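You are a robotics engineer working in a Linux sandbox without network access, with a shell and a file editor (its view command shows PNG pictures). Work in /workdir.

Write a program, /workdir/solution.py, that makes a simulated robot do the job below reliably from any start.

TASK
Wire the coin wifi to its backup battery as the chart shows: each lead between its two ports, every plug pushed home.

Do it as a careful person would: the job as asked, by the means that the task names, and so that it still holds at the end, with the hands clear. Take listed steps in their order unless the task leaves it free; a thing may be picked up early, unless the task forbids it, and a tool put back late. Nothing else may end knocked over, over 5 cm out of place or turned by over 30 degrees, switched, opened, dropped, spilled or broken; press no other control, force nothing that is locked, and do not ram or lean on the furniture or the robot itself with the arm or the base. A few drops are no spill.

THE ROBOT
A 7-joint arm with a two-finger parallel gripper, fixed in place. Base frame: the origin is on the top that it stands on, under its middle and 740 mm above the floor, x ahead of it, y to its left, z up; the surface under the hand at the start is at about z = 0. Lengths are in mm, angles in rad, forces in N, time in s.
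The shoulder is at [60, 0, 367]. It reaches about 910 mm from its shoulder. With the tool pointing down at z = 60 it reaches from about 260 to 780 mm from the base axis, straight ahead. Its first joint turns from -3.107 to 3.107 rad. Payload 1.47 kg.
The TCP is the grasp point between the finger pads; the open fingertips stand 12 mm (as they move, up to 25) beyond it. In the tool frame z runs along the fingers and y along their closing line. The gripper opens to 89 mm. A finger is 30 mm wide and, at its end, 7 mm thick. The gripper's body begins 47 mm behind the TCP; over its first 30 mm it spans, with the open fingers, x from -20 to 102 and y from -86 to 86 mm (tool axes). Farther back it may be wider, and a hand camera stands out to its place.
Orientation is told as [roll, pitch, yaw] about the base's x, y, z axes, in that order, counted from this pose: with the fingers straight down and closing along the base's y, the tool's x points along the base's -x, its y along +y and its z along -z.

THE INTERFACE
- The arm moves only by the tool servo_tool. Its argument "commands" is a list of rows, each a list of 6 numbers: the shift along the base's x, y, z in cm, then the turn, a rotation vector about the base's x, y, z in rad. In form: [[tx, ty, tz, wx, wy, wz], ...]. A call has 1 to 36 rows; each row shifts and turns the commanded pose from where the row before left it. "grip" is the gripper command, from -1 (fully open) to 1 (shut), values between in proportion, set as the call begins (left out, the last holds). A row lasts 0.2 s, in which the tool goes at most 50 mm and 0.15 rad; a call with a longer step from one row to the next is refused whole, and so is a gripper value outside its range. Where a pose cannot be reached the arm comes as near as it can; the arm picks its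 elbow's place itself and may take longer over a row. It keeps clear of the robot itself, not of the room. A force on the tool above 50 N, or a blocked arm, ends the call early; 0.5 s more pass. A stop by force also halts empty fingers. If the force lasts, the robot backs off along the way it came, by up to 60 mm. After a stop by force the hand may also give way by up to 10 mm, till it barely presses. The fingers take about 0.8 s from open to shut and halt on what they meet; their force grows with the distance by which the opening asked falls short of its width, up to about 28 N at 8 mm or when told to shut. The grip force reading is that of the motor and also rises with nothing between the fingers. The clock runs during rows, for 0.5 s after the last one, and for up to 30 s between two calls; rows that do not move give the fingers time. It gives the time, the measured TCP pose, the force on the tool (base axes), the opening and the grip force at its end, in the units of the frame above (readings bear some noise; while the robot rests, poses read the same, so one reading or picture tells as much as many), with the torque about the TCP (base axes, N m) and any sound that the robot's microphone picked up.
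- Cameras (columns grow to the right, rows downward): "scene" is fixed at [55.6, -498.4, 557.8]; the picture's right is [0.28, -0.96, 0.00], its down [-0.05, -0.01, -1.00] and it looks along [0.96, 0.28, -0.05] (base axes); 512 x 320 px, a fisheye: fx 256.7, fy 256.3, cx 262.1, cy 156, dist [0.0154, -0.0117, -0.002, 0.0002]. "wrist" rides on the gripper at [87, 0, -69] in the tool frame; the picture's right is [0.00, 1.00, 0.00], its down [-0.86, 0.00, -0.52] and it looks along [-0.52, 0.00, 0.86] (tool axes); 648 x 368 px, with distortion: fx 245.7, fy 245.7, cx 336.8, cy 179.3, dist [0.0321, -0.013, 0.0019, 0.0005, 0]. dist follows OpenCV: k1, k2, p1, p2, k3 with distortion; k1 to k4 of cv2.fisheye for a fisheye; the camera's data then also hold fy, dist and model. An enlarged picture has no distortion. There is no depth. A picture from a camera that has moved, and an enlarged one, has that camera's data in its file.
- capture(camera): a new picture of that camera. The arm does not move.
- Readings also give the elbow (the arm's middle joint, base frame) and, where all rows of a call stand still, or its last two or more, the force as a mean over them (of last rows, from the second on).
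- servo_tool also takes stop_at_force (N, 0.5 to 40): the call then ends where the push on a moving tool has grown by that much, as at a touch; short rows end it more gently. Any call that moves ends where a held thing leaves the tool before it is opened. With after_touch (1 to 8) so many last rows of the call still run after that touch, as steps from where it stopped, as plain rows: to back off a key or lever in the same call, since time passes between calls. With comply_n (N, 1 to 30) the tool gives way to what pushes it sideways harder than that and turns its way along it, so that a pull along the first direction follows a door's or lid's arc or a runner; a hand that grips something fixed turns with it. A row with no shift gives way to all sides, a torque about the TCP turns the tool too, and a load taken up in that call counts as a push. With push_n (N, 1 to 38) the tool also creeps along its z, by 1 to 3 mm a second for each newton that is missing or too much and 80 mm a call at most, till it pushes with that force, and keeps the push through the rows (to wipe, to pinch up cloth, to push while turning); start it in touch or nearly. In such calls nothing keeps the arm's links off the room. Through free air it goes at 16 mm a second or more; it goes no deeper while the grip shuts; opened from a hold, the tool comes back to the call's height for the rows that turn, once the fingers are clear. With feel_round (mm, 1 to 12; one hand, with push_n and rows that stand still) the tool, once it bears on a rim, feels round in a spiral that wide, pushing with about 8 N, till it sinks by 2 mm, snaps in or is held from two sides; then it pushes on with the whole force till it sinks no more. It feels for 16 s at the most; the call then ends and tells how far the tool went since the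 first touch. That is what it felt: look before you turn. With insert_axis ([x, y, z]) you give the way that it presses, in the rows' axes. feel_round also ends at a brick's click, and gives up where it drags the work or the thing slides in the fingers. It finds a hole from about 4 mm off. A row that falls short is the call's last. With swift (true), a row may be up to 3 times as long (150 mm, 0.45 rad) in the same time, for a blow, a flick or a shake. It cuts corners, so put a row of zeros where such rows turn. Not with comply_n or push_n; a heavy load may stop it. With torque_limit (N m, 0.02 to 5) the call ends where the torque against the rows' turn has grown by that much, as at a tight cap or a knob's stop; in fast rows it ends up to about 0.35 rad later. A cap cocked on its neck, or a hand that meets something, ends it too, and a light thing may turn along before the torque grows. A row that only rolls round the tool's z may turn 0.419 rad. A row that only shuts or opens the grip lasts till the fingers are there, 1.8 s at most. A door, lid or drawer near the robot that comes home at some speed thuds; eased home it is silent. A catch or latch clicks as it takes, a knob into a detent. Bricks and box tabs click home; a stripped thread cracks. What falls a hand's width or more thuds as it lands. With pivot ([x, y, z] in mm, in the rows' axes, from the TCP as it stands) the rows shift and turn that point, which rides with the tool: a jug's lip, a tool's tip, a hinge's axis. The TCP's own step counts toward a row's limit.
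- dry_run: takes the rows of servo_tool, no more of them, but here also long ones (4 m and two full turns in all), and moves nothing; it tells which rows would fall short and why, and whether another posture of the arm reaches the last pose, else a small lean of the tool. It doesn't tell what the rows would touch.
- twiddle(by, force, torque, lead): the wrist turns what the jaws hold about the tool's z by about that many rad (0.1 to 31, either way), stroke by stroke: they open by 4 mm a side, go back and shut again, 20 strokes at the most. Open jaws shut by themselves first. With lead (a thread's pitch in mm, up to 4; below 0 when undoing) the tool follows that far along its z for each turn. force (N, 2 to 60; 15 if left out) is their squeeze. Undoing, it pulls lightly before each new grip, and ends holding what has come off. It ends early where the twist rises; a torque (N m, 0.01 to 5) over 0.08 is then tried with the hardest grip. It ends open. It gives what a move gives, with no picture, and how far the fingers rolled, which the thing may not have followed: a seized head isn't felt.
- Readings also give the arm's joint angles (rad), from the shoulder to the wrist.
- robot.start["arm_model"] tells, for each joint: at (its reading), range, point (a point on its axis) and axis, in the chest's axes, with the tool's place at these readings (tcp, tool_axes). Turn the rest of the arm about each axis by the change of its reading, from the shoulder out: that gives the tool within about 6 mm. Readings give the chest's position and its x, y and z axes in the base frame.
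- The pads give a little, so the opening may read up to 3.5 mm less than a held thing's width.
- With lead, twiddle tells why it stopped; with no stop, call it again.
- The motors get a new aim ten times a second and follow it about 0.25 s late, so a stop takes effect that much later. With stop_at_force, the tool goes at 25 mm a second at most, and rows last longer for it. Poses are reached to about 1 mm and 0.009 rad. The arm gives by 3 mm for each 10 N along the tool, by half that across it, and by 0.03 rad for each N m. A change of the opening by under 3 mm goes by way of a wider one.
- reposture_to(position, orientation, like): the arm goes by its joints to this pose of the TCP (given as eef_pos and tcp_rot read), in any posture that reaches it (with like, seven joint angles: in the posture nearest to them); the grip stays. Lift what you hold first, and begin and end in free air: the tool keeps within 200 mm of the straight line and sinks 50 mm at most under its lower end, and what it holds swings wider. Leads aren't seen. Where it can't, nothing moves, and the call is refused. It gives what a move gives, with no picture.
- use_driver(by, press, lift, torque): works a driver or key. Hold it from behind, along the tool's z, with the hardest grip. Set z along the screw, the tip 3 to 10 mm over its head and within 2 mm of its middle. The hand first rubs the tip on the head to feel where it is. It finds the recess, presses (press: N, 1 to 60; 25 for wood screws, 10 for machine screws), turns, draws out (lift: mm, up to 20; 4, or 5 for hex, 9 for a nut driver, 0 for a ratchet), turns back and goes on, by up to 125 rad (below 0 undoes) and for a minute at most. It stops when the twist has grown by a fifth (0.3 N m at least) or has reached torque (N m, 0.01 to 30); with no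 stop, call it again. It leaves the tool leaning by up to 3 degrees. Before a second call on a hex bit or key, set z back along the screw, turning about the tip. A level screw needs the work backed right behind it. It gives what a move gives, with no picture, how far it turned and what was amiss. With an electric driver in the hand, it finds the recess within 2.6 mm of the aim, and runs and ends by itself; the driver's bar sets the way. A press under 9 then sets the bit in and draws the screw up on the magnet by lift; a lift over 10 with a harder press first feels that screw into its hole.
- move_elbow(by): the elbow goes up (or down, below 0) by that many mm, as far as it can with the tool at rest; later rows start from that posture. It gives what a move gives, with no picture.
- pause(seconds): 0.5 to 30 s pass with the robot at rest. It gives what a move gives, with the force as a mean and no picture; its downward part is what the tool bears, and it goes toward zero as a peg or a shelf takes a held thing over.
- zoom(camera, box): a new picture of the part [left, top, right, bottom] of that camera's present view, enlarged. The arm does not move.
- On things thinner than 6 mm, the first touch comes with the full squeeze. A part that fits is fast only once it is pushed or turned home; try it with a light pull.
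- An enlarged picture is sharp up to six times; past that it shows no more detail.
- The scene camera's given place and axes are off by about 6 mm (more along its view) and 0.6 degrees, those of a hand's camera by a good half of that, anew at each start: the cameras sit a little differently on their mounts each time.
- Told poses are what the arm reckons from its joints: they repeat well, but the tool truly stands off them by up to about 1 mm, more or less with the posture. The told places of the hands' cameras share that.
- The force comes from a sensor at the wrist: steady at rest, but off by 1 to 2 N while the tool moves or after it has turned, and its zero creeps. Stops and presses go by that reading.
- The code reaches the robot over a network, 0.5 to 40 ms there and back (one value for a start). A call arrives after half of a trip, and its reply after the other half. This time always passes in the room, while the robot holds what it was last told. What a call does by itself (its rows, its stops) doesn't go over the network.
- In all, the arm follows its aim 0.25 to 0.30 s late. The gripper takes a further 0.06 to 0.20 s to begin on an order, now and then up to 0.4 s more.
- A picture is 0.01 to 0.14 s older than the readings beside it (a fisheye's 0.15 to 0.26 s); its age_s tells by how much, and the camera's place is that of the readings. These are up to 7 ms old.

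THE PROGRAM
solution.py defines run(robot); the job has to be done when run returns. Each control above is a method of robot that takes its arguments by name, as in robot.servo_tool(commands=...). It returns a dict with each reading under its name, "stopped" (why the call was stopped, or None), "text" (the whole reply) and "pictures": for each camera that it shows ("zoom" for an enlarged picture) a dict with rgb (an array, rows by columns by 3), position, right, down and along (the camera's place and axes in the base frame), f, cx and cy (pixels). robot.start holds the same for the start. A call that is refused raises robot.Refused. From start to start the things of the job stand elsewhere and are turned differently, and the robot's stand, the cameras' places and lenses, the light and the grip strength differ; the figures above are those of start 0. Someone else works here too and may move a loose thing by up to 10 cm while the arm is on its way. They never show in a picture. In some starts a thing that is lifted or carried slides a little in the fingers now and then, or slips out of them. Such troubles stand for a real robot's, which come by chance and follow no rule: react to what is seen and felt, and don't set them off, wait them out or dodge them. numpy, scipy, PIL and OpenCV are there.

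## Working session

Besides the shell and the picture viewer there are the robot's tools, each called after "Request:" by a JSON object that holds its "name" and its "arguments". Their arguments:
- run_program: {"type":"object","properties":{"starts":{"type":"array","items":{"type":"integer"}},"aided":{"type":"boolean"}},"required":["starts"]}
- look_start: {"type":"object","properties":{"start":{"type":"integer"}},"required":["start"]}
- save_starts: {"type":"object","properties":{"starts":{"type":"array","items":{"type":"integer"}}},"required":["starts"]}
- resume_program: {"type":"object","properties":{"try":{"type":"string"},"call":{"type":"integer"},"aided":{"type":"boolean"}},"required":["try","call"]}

Start 0 reads:
t: 0.0
eef_pos: [444.2, -113.9, 303.7]
tcp_rot: [0.0, 0.0, 0.0]
force: [0.0, 0.0, 0.0]
wrist_torque: [0.0, 0.0, 0.0]
finger_gap: 88.8
grip_force: 0.2
joint angles: [-1.011, -0.264, 0.682, 2.323, 0.192, 1.033, 2.698]
elbow: [67.9, 49.1, 660.8]
chest position: [-0.1, -0.1, 367.0]
chest axes: [[1.0, -0.0002, 0.0], [0.0002, 1.0, 0.0], [0.0, 0.0, 1.0]]
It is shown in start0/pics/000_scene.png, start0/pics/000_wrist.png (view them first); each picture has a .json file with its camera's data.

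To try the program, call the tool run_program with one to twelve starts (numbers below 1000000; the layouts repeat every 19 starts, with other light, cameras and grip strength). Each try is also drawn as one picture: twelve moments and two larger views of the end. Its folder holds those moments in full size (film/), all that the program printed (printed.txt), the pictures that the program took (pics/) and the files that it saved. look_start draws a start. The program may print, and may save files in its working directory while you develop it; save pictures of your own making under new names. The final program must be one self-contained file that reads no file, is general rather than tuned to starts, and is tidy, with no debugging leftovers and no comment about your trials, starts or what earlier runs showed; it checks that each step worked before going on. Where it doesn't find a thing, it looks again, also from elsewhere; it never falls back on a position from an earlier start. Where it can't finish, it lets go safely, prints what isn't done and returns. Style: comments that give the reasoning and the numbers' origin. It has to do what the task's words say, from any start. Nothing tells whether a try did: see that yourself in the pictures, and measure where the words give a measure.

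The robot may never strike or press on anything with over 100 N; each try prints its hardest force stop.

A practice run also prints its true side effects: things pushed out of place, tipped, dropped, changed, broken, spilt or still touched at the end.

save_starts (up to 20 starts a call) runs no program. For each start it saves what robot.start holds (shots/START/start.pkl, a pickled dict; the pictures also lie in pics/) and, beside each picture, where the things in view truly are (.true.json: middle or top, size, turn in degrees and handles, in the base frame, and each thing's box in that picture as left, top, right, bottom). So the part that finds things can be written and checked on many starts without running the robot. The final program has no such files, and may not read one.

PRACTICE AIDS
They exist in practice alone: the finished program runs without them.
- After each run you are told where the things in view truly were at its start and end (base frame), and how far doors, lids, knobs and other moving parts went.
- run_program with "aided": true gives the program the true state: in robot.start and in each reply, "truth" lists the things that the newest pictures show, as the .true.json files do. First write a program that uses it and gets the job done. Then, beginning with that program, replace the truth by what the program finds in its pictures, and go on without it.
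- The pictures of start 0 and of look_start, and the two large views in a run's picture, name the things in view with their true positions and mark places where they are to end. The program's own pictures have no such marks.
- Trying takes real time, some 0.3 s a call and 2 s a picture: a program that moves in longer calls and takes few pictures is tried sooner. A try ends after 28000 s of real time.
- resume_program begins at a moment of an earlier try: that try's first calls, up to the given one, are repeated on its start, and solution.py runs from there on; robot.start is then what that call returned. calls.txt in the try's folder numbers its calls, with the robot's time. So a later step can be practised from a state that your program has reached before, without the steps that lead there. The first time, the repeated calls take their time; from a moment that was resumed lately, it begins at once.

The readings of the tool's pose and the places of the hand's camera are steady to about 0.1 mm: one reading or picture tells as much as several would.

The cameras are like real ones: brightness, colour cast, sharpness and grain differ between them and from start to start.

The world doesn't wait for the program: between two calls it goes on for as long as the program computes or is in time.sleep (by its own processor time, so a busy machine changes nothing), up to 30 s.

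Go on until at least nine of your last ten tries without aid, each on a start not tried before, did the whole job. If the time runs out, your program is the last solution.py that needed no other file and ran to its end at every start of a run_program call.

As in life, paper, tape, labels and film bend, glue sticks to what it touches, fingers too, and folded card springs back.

```bash
cd /workdir; ls -laR . | head -50; cat start0/pics/*.json; nproc; free -g; python3 -c "import cv2, numpy, scipy; print(cv2.__version__, numpy.__version__, scipy.__version__)"
```

```text
.:
total 16
drwxr-xr-x  4 agent agent 4096 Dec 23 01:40 .
drwxr-xr-x 22 root  root  4096 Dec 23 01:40 ..
drwxr-xr-x  2 agent agent 4096 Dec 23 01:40 pics
drwxr-xr-x  3 agent agent 4096 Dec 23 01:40 start0

./pics:
total 8
drwxr-xr-x 2 agent agent 4096 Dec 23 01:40 .
drwxr-xr-x 4 agent agent 4096 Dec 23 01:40 ..

./start0:
total 12
drwxr-xr-x 3 agent agent 4096 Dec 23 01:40 .
drwxr-xr-x 4 agent agent 4096 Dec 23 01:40 ..
drwxr-xr-x 2 agent agent 4096 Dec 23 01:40 pics

./start0/pics:
total 608
drwxr-xr-x 2 agent agent   4096 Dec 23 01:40 .
drwxr-xr-x 3 agent agent   4096 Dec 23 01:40 ..
-rw-r--r-- 1 agent agent    271 Jan  1  1970 000_scene.json
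-rw-r--r-- 1 agent agent 287831 Jan  1  1970 000_scene.png
-rw-r--r-- 1 agent agent    272 Jan  1  1970 000_wrist.json
-rw-r--r-- 1 agent agent 314625 Jan  1  1970 000_wrist.png
{"position": [55.6, -498.4, 557.8], "right": [0.2769, -0.9609, 0.0], "down": [-0.0458, -0.0132, -0.9989], "along": [0.9598, 0.2766, -0.0476], "f": 256.7, "cx": 262.1, "cy": 156.0, "fy": 256.3, "dist": [0.0154, -0.0117, -0.002, 0.0002], "model": "fisheye", "age_s": 0.211}{"position": [356.5, -114.2, 373.4], "right": [0.0024, 1.0, -0.0018], "down": [0.8555, -0.0011, 0.5178], "along": [0.5178, -0.0028, -0.8555], "f": 245.7, "cx": 336.8, "cy": 179.3, "fy": 245.7, "dist": [0.0321, -0.013, 0.0019, 0.0005, 0], "model": "radial", "age_s": 0.027}2
               total        used        free      shared  buff/cache   available
Mem:               3           0           3           0           0           3
Swap:              0           0           0
4.12.0 2.3.5 1.16.1
```

View /workdir/start0/pics/000_scene.png

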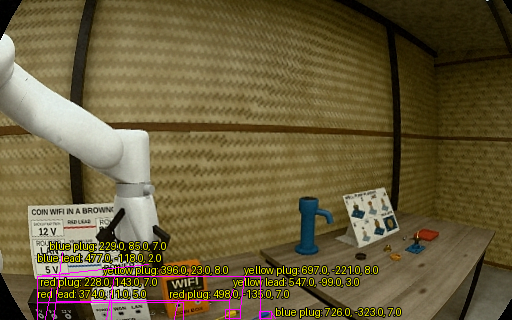

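View /workdir/start0/pics/000_wrist.png

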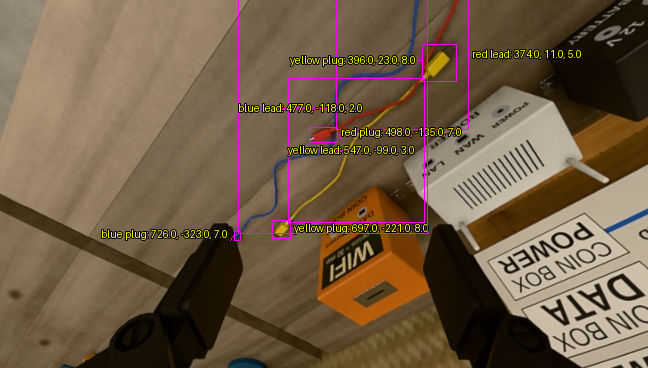

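Request:
{"name": "save_starts", "arguments": {"starts": [0,1,2,3,4,5,6,7,8,9,10,11,12,13,14,15,16,17,18]}}

```text
shots/0: start.pkl, pics/000_scene.true.json, pics/000_wrist.true.json
shots/1: start.pkl, pics/000_scene.true.json, pics/000_wrist.true.json
shots/2: start.pkl, pics/000_scene.true.json, pics/000_wrist.true.json
shots/3: start.pkl, pics/000_scene.true.json, pics/000_wrist.true.json
shots/4: start.pkl, pics/000_scene.true.json, pics/000_wrist.true.json
shots/5: start.pkl, pics/000_scene.true.json, pics/000_wrist.true.json
shots/6: start.pkl, pics/000_scene.true.json, pics/000_wrist.true.json
shots/7: start.pkl, pics/000_scene.true.json, pics/000_wrist.true.json
shots/8: start.pkl, pics/000_scene.true.json, pics/000_wrist.true.json
shots/9: start.pkl, pics/000_scene.true.json, pics/000_wrist.true.json
shots/10: start.pkl, pics/000_scene.true.json, pics/000_wrist.true.json
shots/11: start.pkl, pics/000_scene.true.json, pics/000_wrist.true.json
shots/12: start.pkl, pics/000_scene.true.json, pics/000_wrist.true.json
shots/13: start.pkl, pics/000_scene.true.json, pics/000_wrist.true.json
shots/14: start.pkl, pics/000_scene.true.json, pics/000_wrist.true.json
shots/15: start.pkl, pics/000_scene.true.json, pics/000_wrist.true.json
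shots/16: start.pkl, pics/000_scene.true.json, pics/000_wrist.true.json
shots/17: start.pkl, pics/000_scene.true.json, pics/000_wrist.true.json
shots/18: start.pkl, pics/000_scene.true.json, pics/000_wrist.true.json
```

Request:
{"name": "look_start", "arguments": {"start": 1}}

```text
t: 0.0
eef_pos: [457.9, 67.3, 319.7]
tcp_rot: [-0.002, 0.0, 0.0]
force: [0.0, 0.0, 0.0]
wrist_torque: [0.0, 0.0, 0.0]
finger_gap: 88.7
grip_force: 0.0
joint angles: [1.557, -0.682, -1.171, 2.243, -0.653, 1.276, -2.436]
elbow: [106.0, -169.0, 607.1]
chest position: [0.1, 0.0, 366.9]
chest axes: [[1.0, -0.0002, 0.0], [0.0002, 1.0, 0.0], [0.0, 0.0, 1.0]]
pictures: runs/002_start1/pics/000_scene.png, runs/002_start1/pics/000_wrist.png
```

```bash
cd /workdir; ls shots/0/pics; cat shots/0/pics/000_wrist.true.json; echo; cat shots/0/pics/000_scene.true.json; python3 -c "
import pickle
d=pickle.load(open('shots/0/start.pkl','rb'))
for k,v in d.items():
    if k=='pictures':
        for c,p in v.items(): print(c,{a:(b if a!='rgb' else b.shape) for a,b in p.items()})
    else: print(k,v)
"
```

```text
000_scene.json
000_scene.png
000_scene.true.json
000_wrist.json
000_wrist.png
000_wrist.true.json
{"time_s": 0.0, "things": [{"name": "red lead", "centre": [374.0, 11.0, 5.0], "corners": [[242.0, 126.0, 6.0], [242.0, 126.0, 6.0], [489.0, -115.0, 7.0], [489.0, -115.0, 7.0]], "top_z": 9.0, "box": [336, -19, 468, 129]}, {"name": "red plug", "centre": [228.0, 143.0, 7.0], "size": [13.0, 13.0, 48.0], "yaw": 40.0, "tilt": 90, "foot_top_z": [0.0, 13.0]}, {"name": "red plug", "centre": [498.0, -135.0, 7.0], "size": [13.0, 13.0, 48.0], "yaw": 25.0, "tilt": 90, "foot_top_z": [0.0, 13.0], "box": [309, 127, 337, 142]}, {"name": "yellow lead", "centre": [547.0, -99.0, 3.0], "corners": [[415.0, 9.0, 7.0], [415.0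, 9.0, 7.0], [679.0, -206.0, 7.0], [679.0, -206.0, 7.0]], "top_z": 7.0, "box": [288, 78, 424, 222]}, {"name": "yellow plug", "centre": [396.0, 23.0, 8.0], "size": [15.0, 15.0, 51.0], "yaw": 51.0, "tilt": 90, "foot_top_z": [0.0, 15.0], "box": [422, 44, 456, 81]}, {"name": "yellow plug", "centre": [697.0, -221.0, 8.0], "size": [15.0, 15.0, 51.0], "yaw": 51.0, "tilt": 90, "foot_top_z": [0.0, 15.0], "box": [272, 220, 290, 238]}, {"name": "blue lead", "centre": [477.0, -118.0, 2.0], "corners": [[245.0, 71.0, 6.0], [245.0, 71.0, 6.0], [709.0, -309.0, 6.0], [709.0, -309.0, 6.0]], "top_z": 6.0, "box": [238, -19, 427, 233]}, {"name": "blue plug", "centre": [229.0, 85.0, 7.0], "size": [13.0, 13.0, 48.0], "yaw": 49.0, "tilt": 90, "foot_top_z": [0.0, 13.0]}, {"name": "blue plug", "centre": [726.0, -323.0, 7.0], "size": [13.0, 13.0, 48.0], "yaw": 51.0, "tilt": 90, "foot_top_z": [0.0, 13.0], "box": [234, 231, 240, 240]}]}
{"time_s": 0.0, "things": [{"name": "red lead", "centre": [374.0, 11.0, 5.0], "corners": [[242.0, 126.0, 6.0], [242.0, 126.0, 6.0], [489.0, -115.0, 7.0], [489.0, -115.0, 7.0]], "top_z": 9.0, "box": [37, 302, 183, 395]}, {"name": "red plug", "centre": [228.0, 143.0, 7.0], "size": [13.0, 13.0, 48.0], "yaw": 40.0, "tilt": 90, "foot_top_z": [0.0, 13.0], "box": [40, 343, 63, 363]}, {"name": "red plug", "centre": [498.0, -135.0, 7.0], "size": [13.0, 13.0, 48.0], "yaw": 25.0, "tilt": 90, "foot_top_z": [0.0, 13.0], "box": [169, 339, 187, 348]}, {"name": "yellow lead", "centre": [547.0, -99.0, 3.0], "corners": [[415.0, 9.0, 7.0], [415.0, 9.0, 7.0], [679.0, -206.0, 7.0], [679.0, -206.0, 7.0]], "top_z": 7.0, "box": [111, 300, 229, 359]}, {"name": "yellow plug", "centre": [396.0, 23.0, 8.0], "size": [15.0, 15.0, 51.0], "yaw": 51.0, "tilt": 90, "foot_top_z": [0.0, 15.0], "box": [103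, 335, 126, 352]}, {"name": "yellow plug", "centre": [697.0, -221.0, 8.0], "size": [15.0, 15.0, 51.0], "yaw": 51.0, "tilt": 90, "foot_top_z": [0.0, 15.0], "box": [225, 309, 240, 318]}, {"name": "blue lead", "centre": [477.0, -118.0, 2.0], "corners": [[245.0, 71.0, 6.0], [245.0, 71.0, 6.0], [709.0, -309.0, 6.0], [709.0, -309.0, 6.0]], "top_z": 6.0, "box": [37, 276, 260, 405]}, {"name": "blue plug", "centre": [229.0, 85.0, 7.0], "size": [13.0, 13.0, 48.0], "yaw": 49.0, "tilt": 90, "foot_top_z": [0.0, 13.0], "box": [49, 351, 76, 374]}, {"name": "blue plug", "centre": [726.0, -323.0, 7.0], "size": [13.0, 13.0, 48.0], "yaw": 51.0, "tilt": 90, "foot_top_z": [0.0, 13.0], "box": [259, 311, 271, 318]}]}stopped None
text t: 0.0
eef_pos: [444.2, -113.9, 303.7]
tcp_rot: [0.0, 0.0, 0.0]
force: [0.0, 0.0, 0.0]
wrist_torque: [0.0, 0.0, 0.0]
finger_gap: 88.8
grip_force: 0.2
joint angles: [-1.011, -0.264, 0.682, 2.323, 0.192, 1.033, 2.698]
elbow: [67.9, 49.1, 660.8]
chest position: [-0.1, -0.1, 367.0]
chest axes: [[1.0, -0.0002, 0.0], [0.0002, 1.0, 0.0], [0.0, 0.0, 1.0]]
t 0.0
eef_pos [444.2, -113.9, 303.7]
tcp_rot [0.0, 0.0, 0.0]
force [0.0, 0.0, 0.0]
wrist_torque [0.0, 0.0, 0.0]
finger_gap 88.8
grip_force 0.2
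joint angles [-1.011, -0.264, 0.682, 2.323, 0.192, 1.033, 2.698]
elbow [67.9, 49.1, 660.8]
chest position [-0.1, -0.1, 367.0]
chest axes [[1.0, -0.0002, 0.0], [0.0002, 1.0, 0.0], [0.0, 0.0, 1.0]]
scene {'position': array([  55.6, -498.4,  557.8]), 'right': array([ 0.2769, -0.9609,  0.    ]), 'down': array([-0.0458, -0.0132, -0.9989]), 'along': array([ 0.9598,  0.2766, -0.0476]), 'f': 256.7, 'cx': 262.1, 'cy': 156.0, 'fy': 256.3, 'dist': array([ 0.0154, -0.0117, -0.002 ,  0.0002]), 'model': 'fisheye', 'age_s': 0.211, 'rgb': (320, 512, 3)}
wrist {'position': array([ 356.5, -114.2,  373.4]), 'right': array([ 0.0024,  1.    , -0.0018]), 'down': array([ 0.8555, -0.0011,  0.5178]), 'along': array([ 0.5178, -0.0028, -0.8555]), 'f': 245.7, 'cx': 336.8, 'cy': 179.3, 'fy': 245.7, 'dist': array([ 0.0321, -0.013 ,  0.0019,  0.0005,  0.    ]), 'model': 'radial', 'age_s': 0.027, 'rgb': (368, 648, 3)}
arm_model {'at': [-1.01037, -0.26285, 0.6819, 2.32251, 0.19181, 1.03358, 2.69758], 'range': [[-3.05433, 3.05433], [-2.02458, 2.05949], [-3.05433, 3.05433], [-0.05236, 3.15905], [-3.05433, 3.05433], [-1.65806, 3.10669], [-3.05433, 3.05433]], 'point': [[60.0, 0.0, 0.0], [60.0, 0.0, 0.0], [19.5, 64.5, 283.0], [68.5, 48.7, 293.6], [375.6, -81.2, 183.5], [375.6, -81.2, 183.5], [444.2, -113.9, 86.5]], 'axis': [[0.0, 0.0, 1.0], [0.847, 0.5316, 0.0], [-0.1381, 0.2201, 0.9657], [0.3341, 0.9282, -0.1638], [0.7755, -0.3694, -0.5121], [0.43, 0.9028, -0.0001], [-0.0004, 0.0001, -1.0]], 'slides': [False, False, False, False, False, False, False], 'tcp': [444.1, -113.9, -63.3], 'tool_axes': [[-1.0, 0.0005, 0.0004], [0.0005, 1.0, 0.0001], [-0.0004, 0.0001, -1.0]]}
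```

View /workdir/runs/002_start1/pics/000_scene.png

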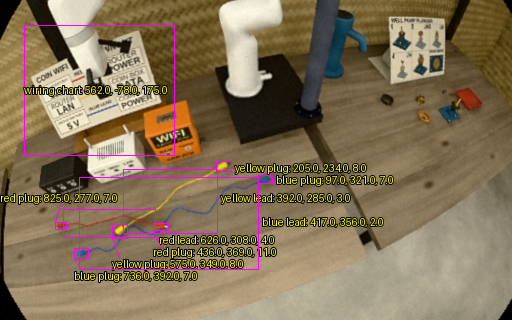

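View /workdir/runs/002_start1/pics/000_wrist.png

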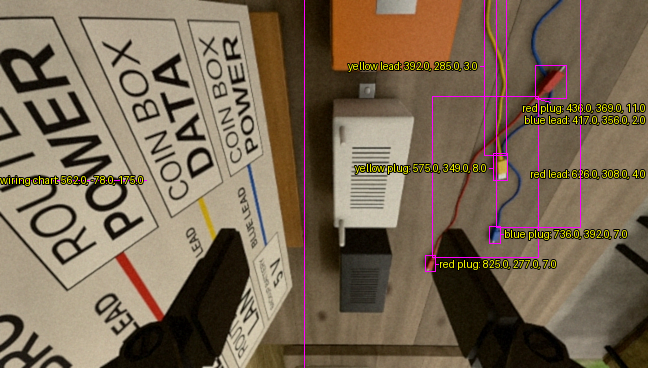

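```bash
cd /workdir; mkdir -p w; cat > w/sheet.py <<'E'
import pickle, numpy as np, cv2
for g in range(0,19,4):
    rows=[]
    for s in range(g,min(g+4,19)):
        d=pickle.load(open(f'shots/{s}/start.pkl','rb'))
        a=d['pictures']['scene']['rgb']; b=d['pictures']['wrist']['rgb']
        print(s,a.shape,b.shape,d['eef_pos'],d['tcp_rot'],d['pictures']['scene']['position'],d['pictures']['scene']['along'],d['pictures']['scene']['f'],d['pictures']['scene'].get('model'),'|',(d['pictures']['wrist']['position']-np.array(d['eef_pos'])).round(1),d['pictures']['wrist']['along'],d['pictures']['wrist']['f'],d['pictures']['wrist'].get('model'))
        a=cv2.resize(a,(589,368)); b=cv2.resize(b,(648,368))
        r=np.hstack([a,b]).copy(); cv2.putText(r,str(s),(5,30),0,1,(255,255,0),2)
        rows.append(r)
    cv2.imwrite(f'w/sheet{g//4}.jpg',np.vstack(rows)[:,:,::-1])
E
python3 w/sheet.py
```

```text
0 (320, 512, 3) (368, 648, 3) [444.2, -113.9, 303.7] [0.0, 0.0, 0.0] [  55.6 -498.4  557.8] [ 0.9598  0.2766 -0.0476] 256.7 fisheye | [-87.7  -0.3  69.7] [ 0.5178 -0.0028 -0.8555] 245.7 radial
1 (320, 512, 3) (368, 648, 3) [457.9, 67.3, 319.7] [-0.002, 0.0, 0.0] [219.  647.1 713.1] [-0.1695 -0.4925 -0.8537] 256.7 fisheye | [-86.3   0.7  69.8] [ 0.5168 -0.0018 -0.8561] 245.7 radial
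2 (320, 512, 3) (368, 648, 3) [453.9, -163.5, 354.2] [0.0, 0.002, -0.002] [  55.4 -497.7  558.1] [0.9227 0.3853 0.0126] 256.7 fisheye | [-87.    1.1  69.8] [ 0.5159  0.0034 -0.8567] 245.7 radial
3 (320, 512, 3) (368, 648, 3) [432.5, 265.0, 382.0] [0.0, -0.002, 0.0] [ 50.7 647.8 712.6] [ 0.1145 -0.386  -0.9154] 256.7 fisheye | [-87.5  -0.7  69.5] [ 0.5189 -0.001  -0.8548] 245.7 radial
4 (320, 512, 3) (368, 648, 3) [509.6, 0.2, 391.4] [-0.002, 0.0, -0.002] [ 51.5 494.5 556.6] [ 0.2551 -0.9384 -0.233 ] 256.7 fisheye | [-87.6   1.2  70.1] [ 0.5169 -0.0017 -0.856 ] 245.7 radial
5 (320, 512, 3) (368, 648, 3) [444.2, -137.0, 357.4] [-0.002, -0.002, 0.0] [395.8 496.6 715.8] [-0.7226 -0.5753 -0.3833] 256.7 fisheye | [-87.1  -0.8  69.7] [ 0.5167 -0.0011 -0.8562] 245.7 radial
6 (320, 512, 3) (368, 648, 3) [18.6, -375.9, 354.8] [0.0, 0.0, -0.002] [  53.6 -497.3  714.2] [ 0.6115  0.4483 -0.652 ] 256.7 fisheye | [-85.9   0.1  69.7] [ 5.169e-01  4.000e-04 -8.561e-01] 245.7 radial
7 (320, 512, 3) (368, 648, 3) [-86.6, -365.1, 355.2] [0.0, 0.0, 0.0] [ 395.  -650.2  715. ] [-0.8505 -0.0276 -0.5253] 256.7 fisheye | [-86.5  -0.8  70. ] [ 5.161e-01 -5.000e-04 -8.565e-01] 245.7 radial
8 (320, 512, 3) (368, 648, 3) [198.2, 403.9, 305.2] [0.0, -0.002, 0.002] [ 51.8 644.4 558.4] [ 0.3035 -0.9512  0.0557] 256.7 fisheye | [-87.3  -0.7  69.5] [ 0.518   0.0018 -0.8554] 245.7 radial
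9 (320, 512, 3) (368, 648, 3) [287.1, -333.1, 307.7] [-0.002, 0.0, -0.002] [ 401.2 -500.2  712.3] [ 0.2064 -0.0256 -0.9781] 256.7 fisheye | [-87.8   0.7  69.7] [ 0.5169 -0.0015 -0.856 ] 245.7 radial
10 (320, 512, 3) (368, 648, 3) [364.9, 141.9, 310.3] [0.0, 0.0, 0.0] [ 49.7 494.1 558.5] [-0.0563 -0.9954  0.0776] 256.7 fisheye | [-86.8  -0.8  70. ] [ 0.5176 -0.0019 -0.8556] 245.7 radial
11 (320, 512, 3) (368, 648, 3) [195.2, -348.2, 325.0] [0.0, 0.0, -0.002] [224.4 648.2 714.6] [ 0.7553 -0.2997 -0.5828] 256.7 fisheye | [-86.1   1.3  69.9] [ 5.172e-01 -8.000e-04 -8.559e-01] 245.7 radial
12 (320, 512, 3) (368, 648, 3) [305.9, -200.5, 322.6] [0.0, 0.003, 0.004] [  50.6 -644.8  555.5] [ 0.1003  0.8908 -0.4432] 256.7 fisheye | [-87.1  -0.4  69.9] [ 0.5121  0.0026 -0.8589] 245.7 radial
13 (320, 512, 3) (368, 648, 3) [429.7, -223.9, 345.0] [0.0, 0.0, 0.0] [ 402.4 -495.3  715.6] [ 0.4209  0.8014 -0.4249] 256.7 fisheye | [-87.4   0.6  69.7] [ 5.180e-01  4.000e-04 -8.554e-01] 245.7 radial
14 (320, 512, 3) (368, 648, 3) [191.2, -411.0, 325.6] [0.0, -0.002, -0.002] [ 47.5 496.4 714.1] [-0.4192 -0.6046 -0.6773] 256.7 fisheye | [-86.4  -0.9  69.4] [ 5.174e-01 -8.000e-04 -8.558e-01] 245.7 radial
15 (320, 512, 3) (368, 648, 3) [417.3, -136.4, 410.6] [0.0, 0.0, 0.0] [  54.  -650.1  713.8] [ 0.685  -0.0019 -0.7285] 256.7 fisheye | [-87.7  -0.2  69.9] [ 0.5173 -0.0019 -0.8558] 245.7 radial
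16 (320, 512, 3) (368, 648, 3) [278.8, 267.4, 325.6] [0.0, 0.0, 0.0] [ 50.  644.2 558.6] [-8.000e-04 -9.946e-01  1.037e-01] 256.7 fisheye | [-85.8   0.6  69.8] [ 5.163e-01 -4.000e-04 -8.564e-01] 245.7 radial
17 (320, 512, 3) (368, 648, 3) [443.1, 298.2, 316.4] [0.0, 0.0, 0.0] [ 54.1 495.8 558.1] [ 0.6986 -0.7155  0.0054] 256.7 fisheye | [-87.8   0.   69.5] [ 0.5169  0.0009 -0.8561] 245.7 radial
18 (320, 512, 3) (368, 648, 3) [443.6, 297.2, 335.4] [0.0, 0.0, 0.0] [  50.3 -645.1  554.7] [ 0.049   0.8302 -0.5553] 256.7 fisheye | [-86.2   0.3  69.8] [ 5.166e-01 -7.000e-04 -8.563e-01] 245.7 radial
```

View /workdir/w/sheet0.jpg

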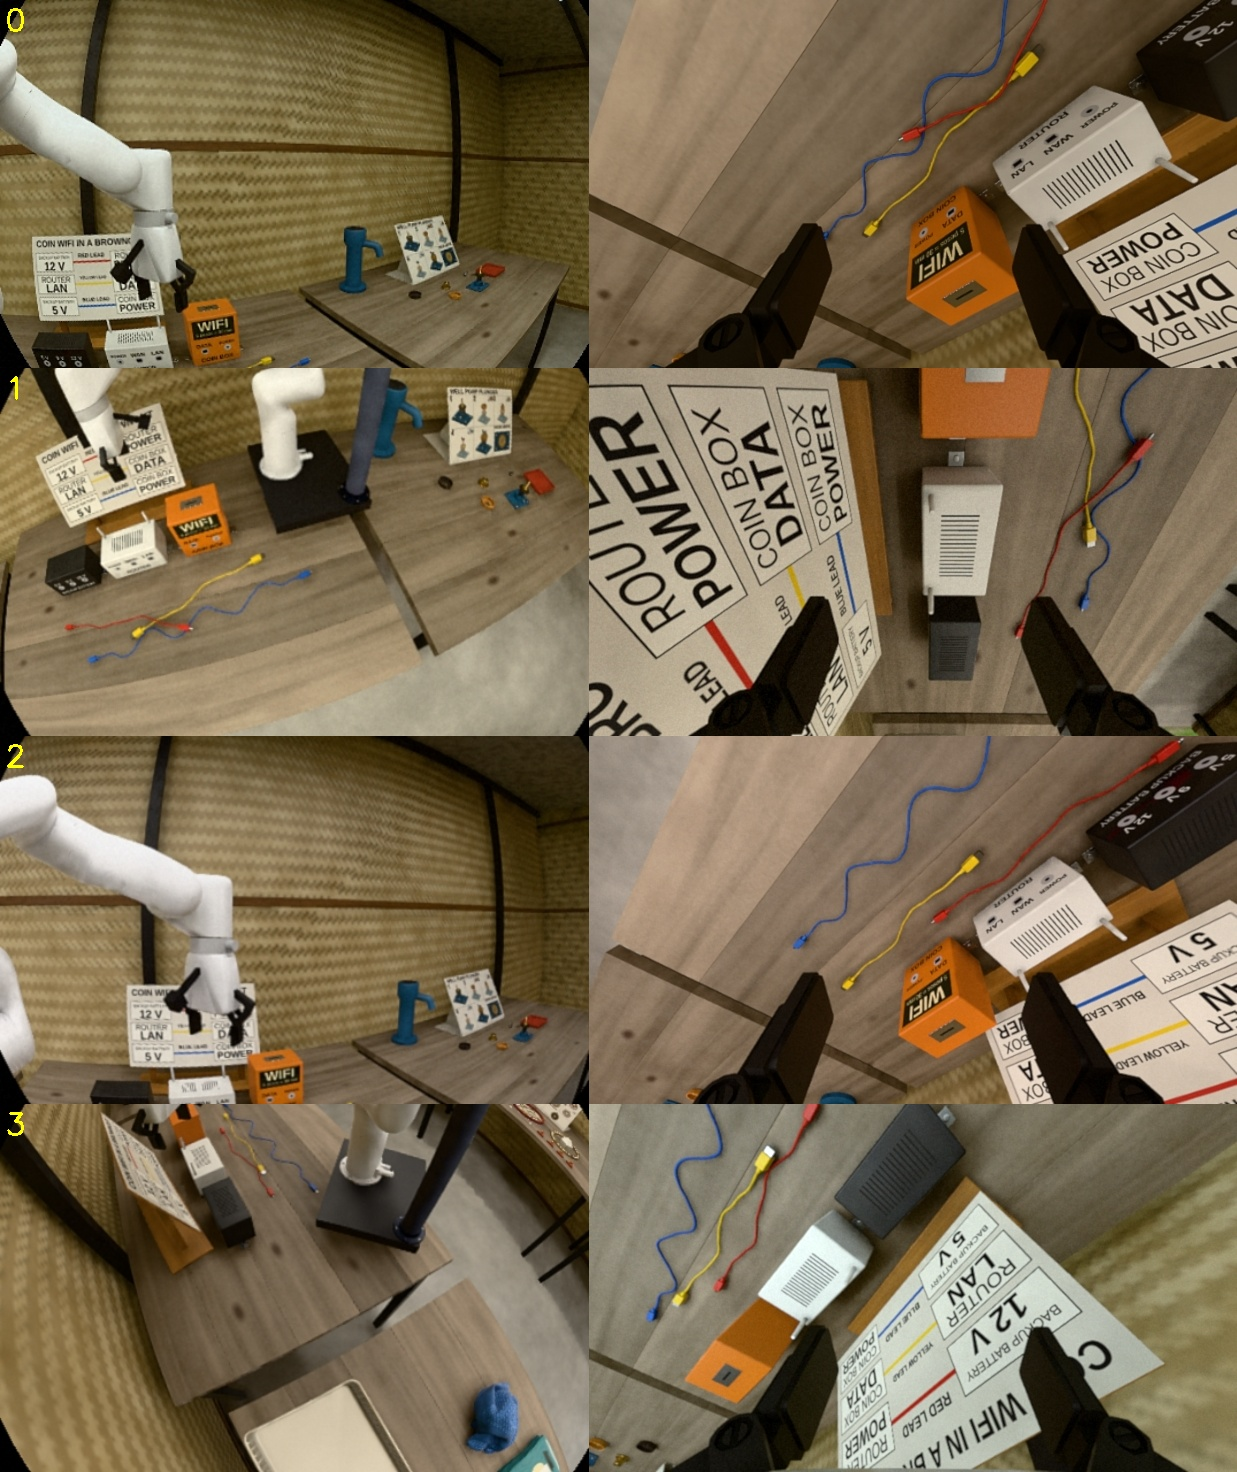

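View /workdir/w/sheet1.jpg

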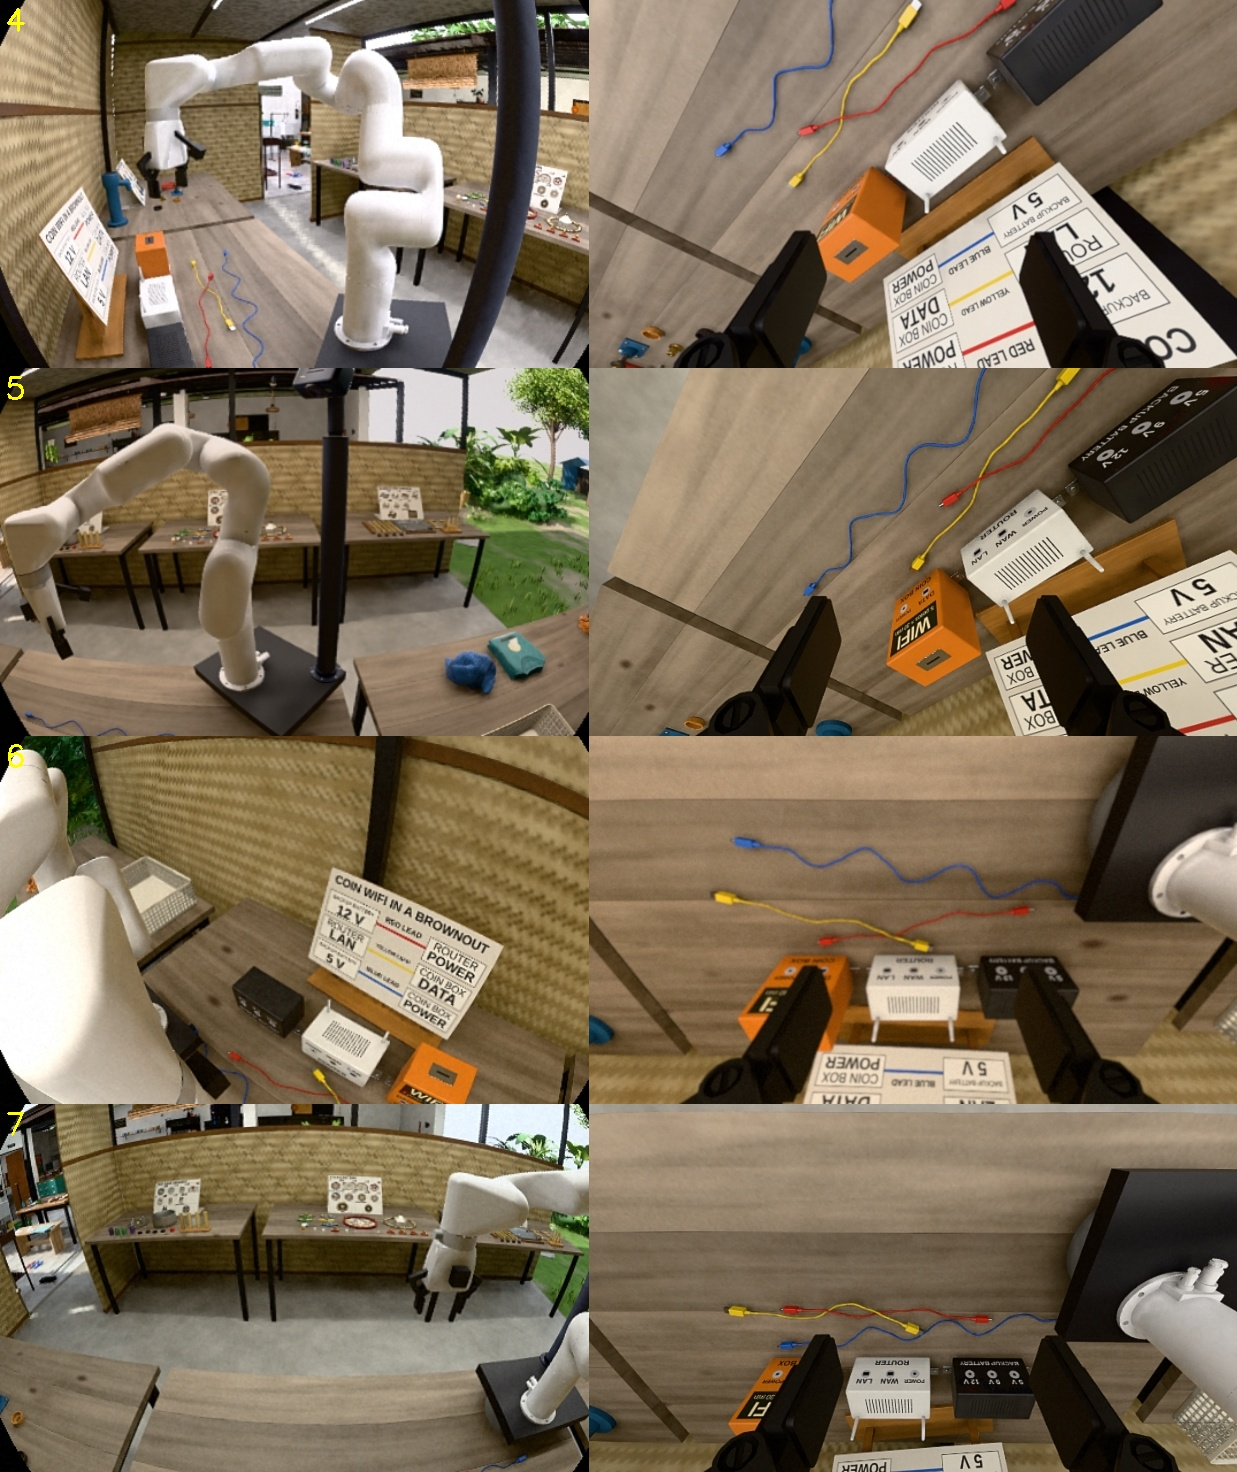

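View /workdir/w/sheet2.jpg

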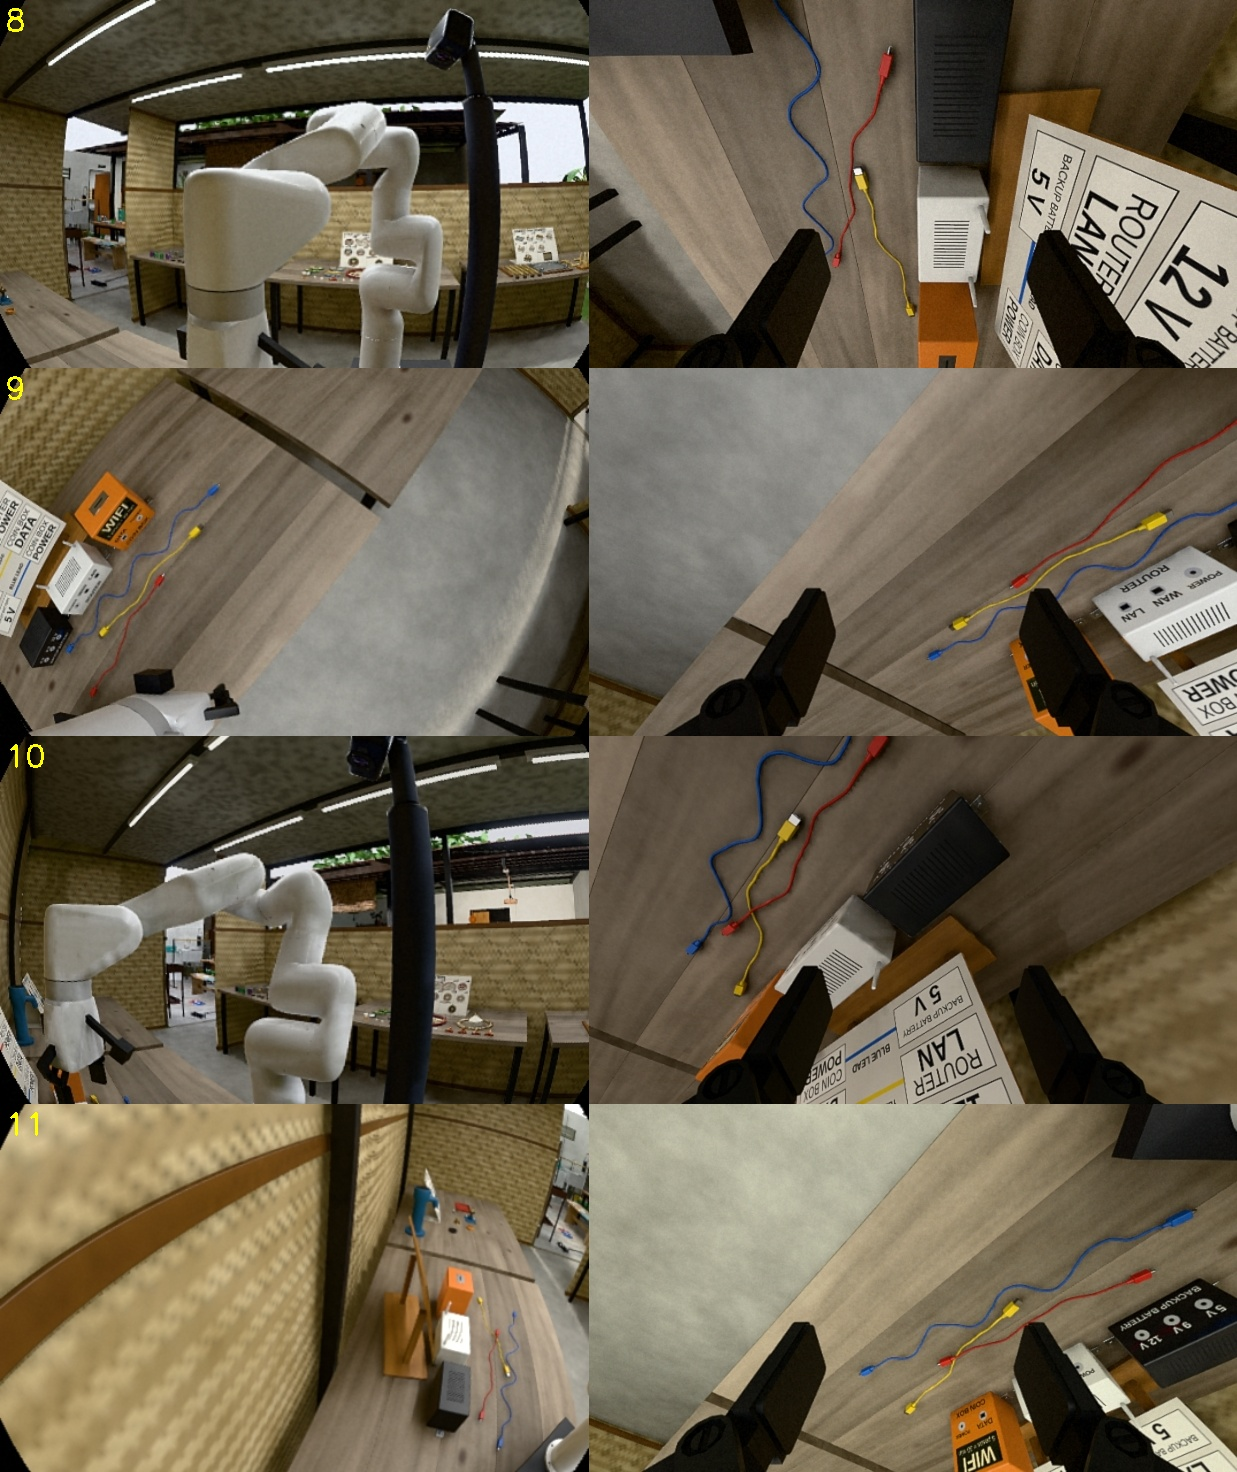

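View /workdir/w/sheet3.jpg

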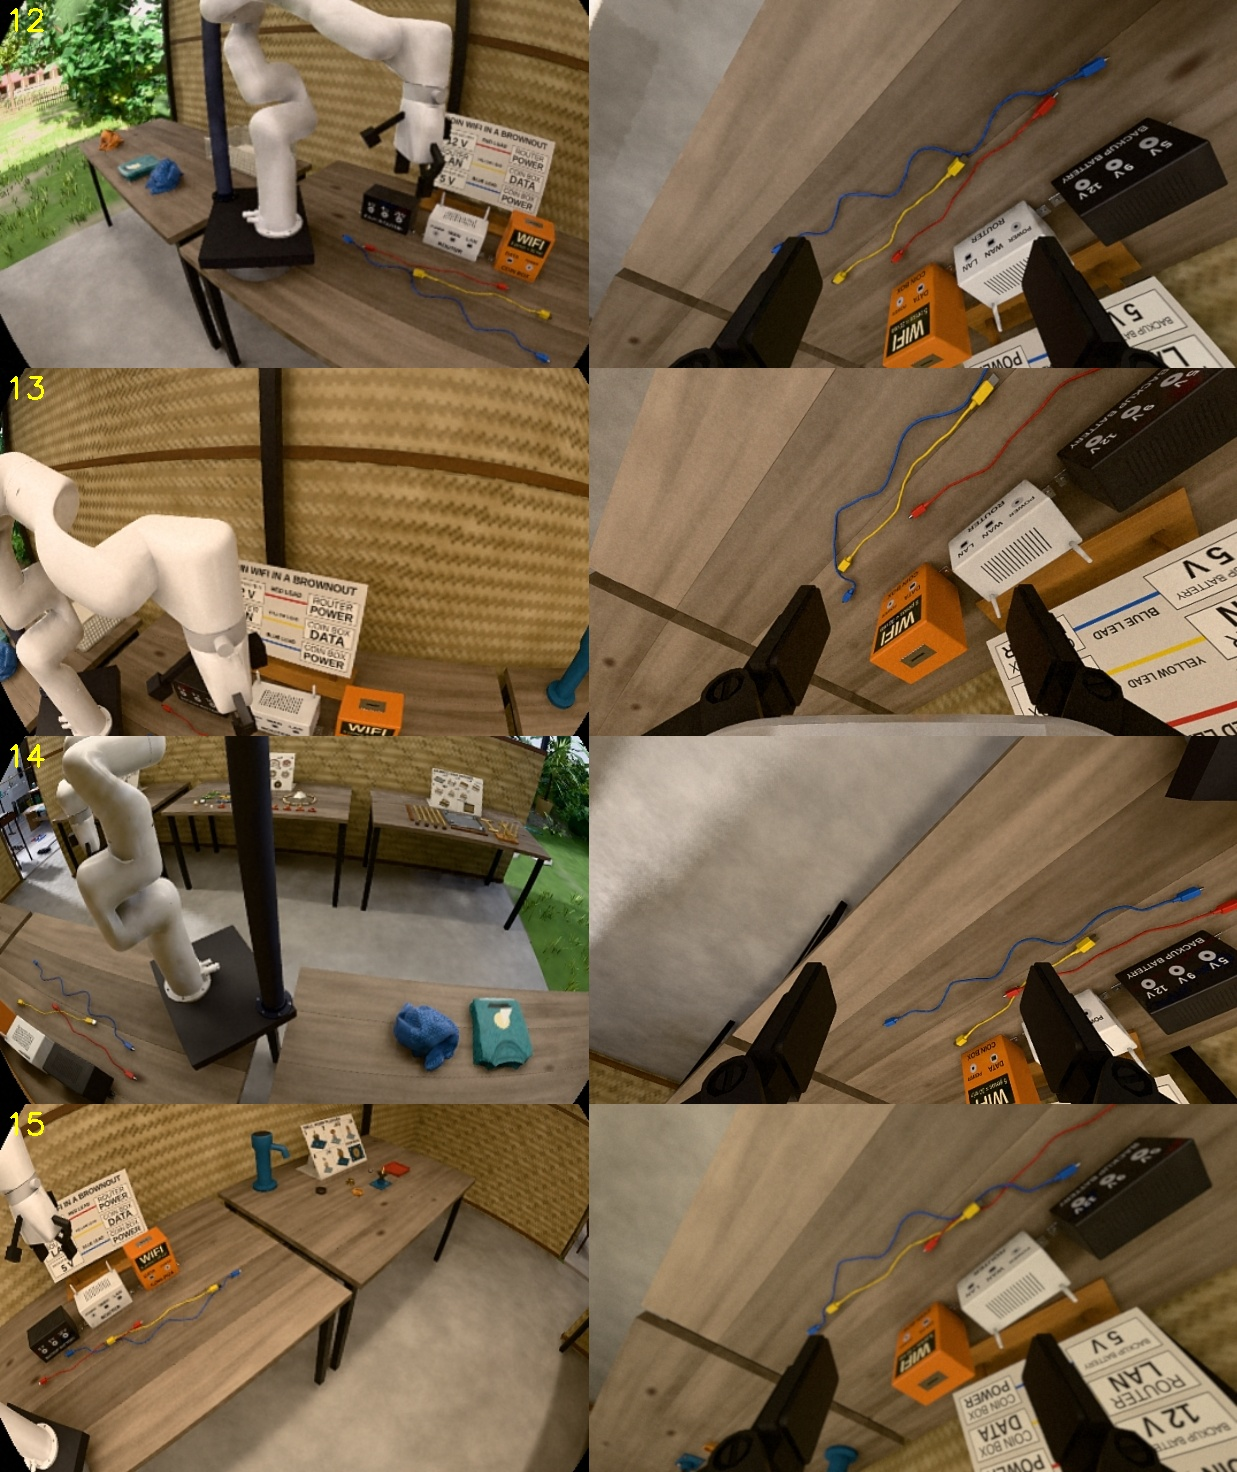

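View /workdir/w/sheet4.jpg

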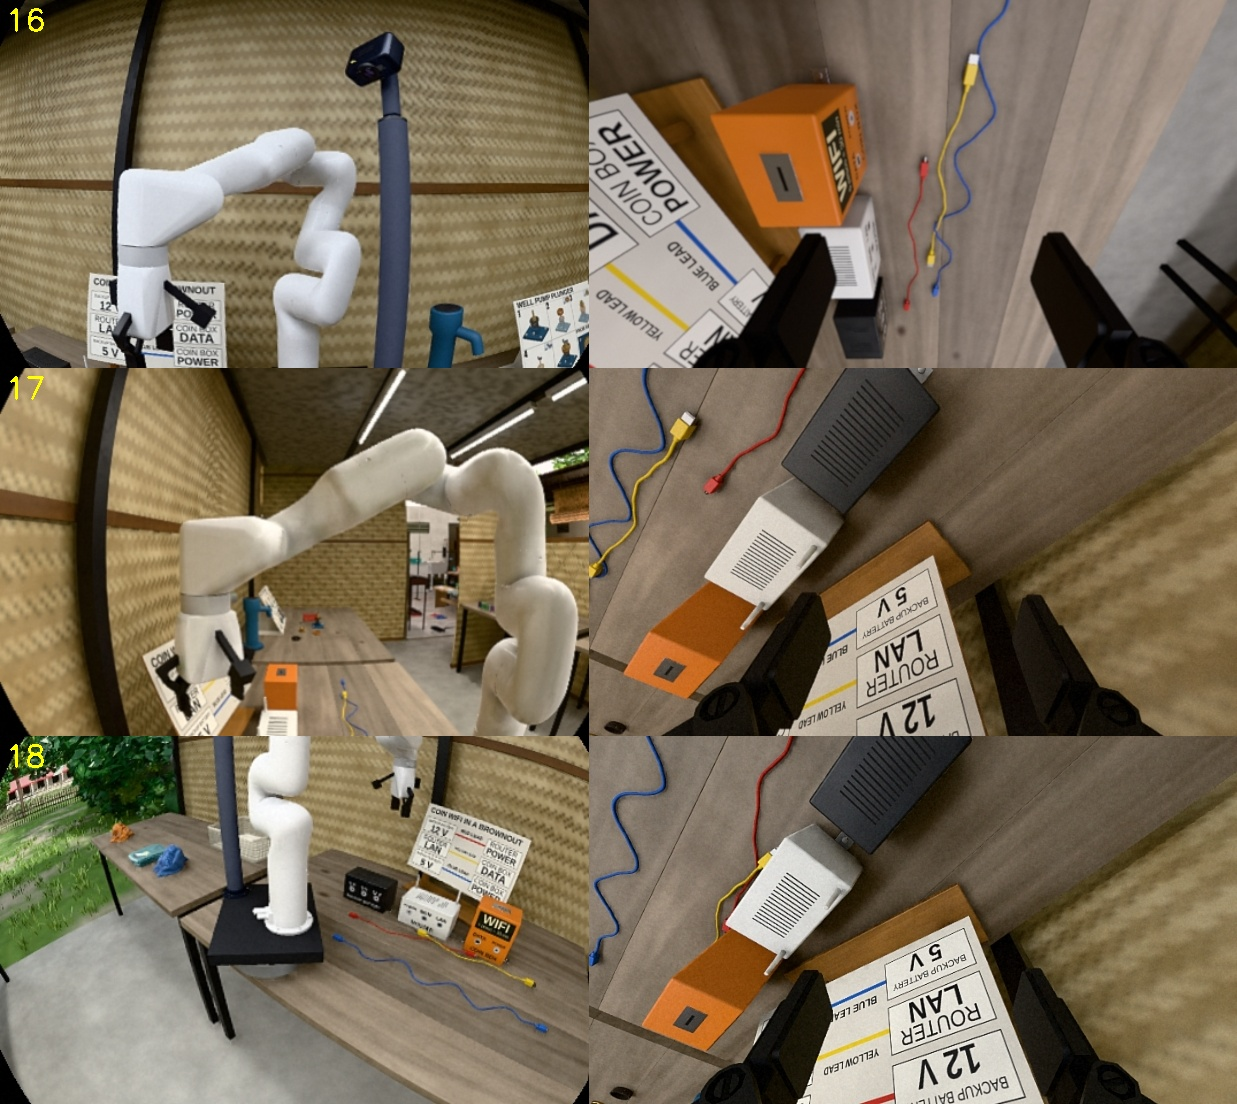

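```bash
cd /workdir; python3 -c "
import json
for s in range(19):
    T={}
    for c in ('wrist','scene'):
        for t in json.load(open(f'shots/{s}/pics/000_{c}.true.json'))['things']:
            T[(t['name'],tuple(t.get('centre',t.get('top'))))]=t
    print(s, '; '.join(f\"{k[0][:1] if 'plug' in k[0] else k[0]} {[int(x) for x in k[1]]} y{t.get('yaw')} t{t.get('tilt')}\" for k,t in sorted(T.items()) if 'lead' not in k[0]))
"
```

```text
0 b [229, 85, 7] y49.0 t90; b [726, -323, 7] y51.0 t90; r [228, 143, 7] y40.0 t90; r [498, -135, 7] y25.0 t90; y [396, 23, 8] y51.0 t90; y [697, -221, 8] y51.0 t90
1 b [97, 321, 7] y-84.0 t90; b [736, 392, 7] y-84.0 t90; r [436, 369, 11] y-115.0 t89; r [825, 277, 7] y-95.0 t90; wiring chart [562, -78, 175] y-180.0 t0; y [205, 234, 8] y-76.0 t90; y [575, 349, 8] y-68.0 t90
2 b [228, 35, 7] y44.0 t90; b [678, -424, 7] y44.0 t90; r [349, 168, 7] y41.0 t90; r [615, -135, 7] y41.0 t90; y [507, -85, 8] y48.0 t90; y [795, -343, 8] y48.0 t90
3 b [700, -363, 7] y52.0 t90; r [316, 90, 7] y49.0 t90; r [619, -176, 7] y49.0 t90; wiring chart [613, 255, 175] y-37.0 t0; y [382, 0, 8] y45.0 t90; y [654, -275, 8] y45.0 t90
4 b [260, 124, 7] y35.0 t90; b [629, -403, 7] y35.0 t90; r [387, 122, 7] y36.0 t90; r [588, -226, 7] y20.0 t88; wiring chart [792, 100, 175] y-46.0 t0; y [406, -27, 8] y49.0 t90; y [699, -278, 8] y44.0 t90
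5 b [250, 42, 7] y47.0 t90; b [721, -396, 7] y47.0 t90; r [265, 222, 7] y38.0 t90; r [513, -96, 7] y36.0 t87; y [329, 59, 8] y56.0 t90; y [651, -156, 8] y56.0 t90
6 b [41, -677, 7] y-10.0 t90; r [173, -189, 7] y11.0 t90; r [247, -585, 7] y10.0 t90; y [143, -752, 8] y-17.0 t90; y [258, -383, 8] y-19.0 t87
7 b [166, -51, 7] y7.0 t90; b [245, -690, 7] y7.0 t90; r [142, -652, 7] y-2.0 t88; r [167, -249, 7] y-2.0 t90; y [145, -764, 8] y-11.0 t90; y [194, -399, 8] y-28.0 t88
8 b [-41, 256, 7] y83.0 t90; b [597, 175, 7] y83.0 t90; r [156, 348, 7] y71.0 t90; r [537, 213, 7] y71.0 t90; wiring chart [399, 584, 175] y3.0 t0; y [335, 292, 8] y100.0 t90; y [713, 365, 8] y101.0 t90
9 b [325, 187, 7] y39.0 t90; b [730, -312, 7] y39.0 t90; r [199, 111, 7] y49.0 t90; r [504, -153, 7] y49.0 t90; y [376, 39, 8] y39.0 t90; y [621, -260, 8] y39.0 t90
10 b [570, -293, 7] y41.0 t90; r [253, 84, 7] y46.0 t90; r [527, -209, 7] y34.0 t88; wiring chart [692, 84, 175] y-46.0 t0; y [354, -54, 8] y46.0 t90; y [679, -248, 8] y59.0 t90
11 b [229, 48, 7] y34.0 t90; b [589, -485, 7] y34.0 t90; r [333, 36, 7] y33.0 t90; r [555, -301, 7] y32.0 t89; y [405, -179, 8] y58.0 t90; y [732, -387, 8] y58.0 t90
12 b [266, 32, 7] y33.0 t90; b [615, -508, 7] y33.0 t90; r [318, -19, 7] y55.0 t90; r [643, -261, 7] y53.0 t90; y [420, -146, 8] y54.0 t91; y [711, -399, 8] y45.0 t90
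13 b [201, -11, 7] y54.0 t90; b [719, -394, 7] y54.0 t90; r [261, 81, 7] y39.0 t90; r [516, -232, 7] y39.0 t90; y [336, -138, 8] y50.0 t90; y [634, -386, 8] y50.0 t90
14 b [297, 37, 7] y33.0 t90; b [648, -502, 7] y33.0 t90; r [320, 120, 7] y35.0 t90; r [541, -219, 8] y37.0 t90; y [405, -100, 8] y55.0 t90; y [722, -322, 8] y55.0 t90
15 b [390, 110, 7] y34.0 t90; b [749, -424, 7] y34.0 t90; r [271, 187, 7] y37.0 t90; r [522, -129, 7] y48.0 t88; y [451, -51, 12] y44.0 t92; y [680, -363, 8] y35.0 t90
16 b [742, 285, 7] y-98.0 t90; r [401, 260, 7] y-97.0 t90; r [801, 212, 7] y-97.0 t90; wiring chart [469, -80, 175] y-168.0 t0; y [245, 328, 8] y-99.0 t90; y [627, 274, 8] y-95.0 t90
17 b [259, 37, 7] y45.0 t90; b [710, -422, 7] y45.0 t90; r [221, 280, 7] y39.0 t90; r [473, -35, 7] y39.0 t90; wiring chart [712, 177, 175] y-53.0 t0; y [393, -40, 8] y40.0 t90; y [640, -338, 8] y39.0 t90
18 b [688, -387, 7] y49.0 t90; r [607, -74, 7] y57.0 t90; wiring chart [690, 209, 175] y-60.0 t0; y [480, 44, 8] y35.0 t88; y [754, -228, 8] y48.0 t90
```

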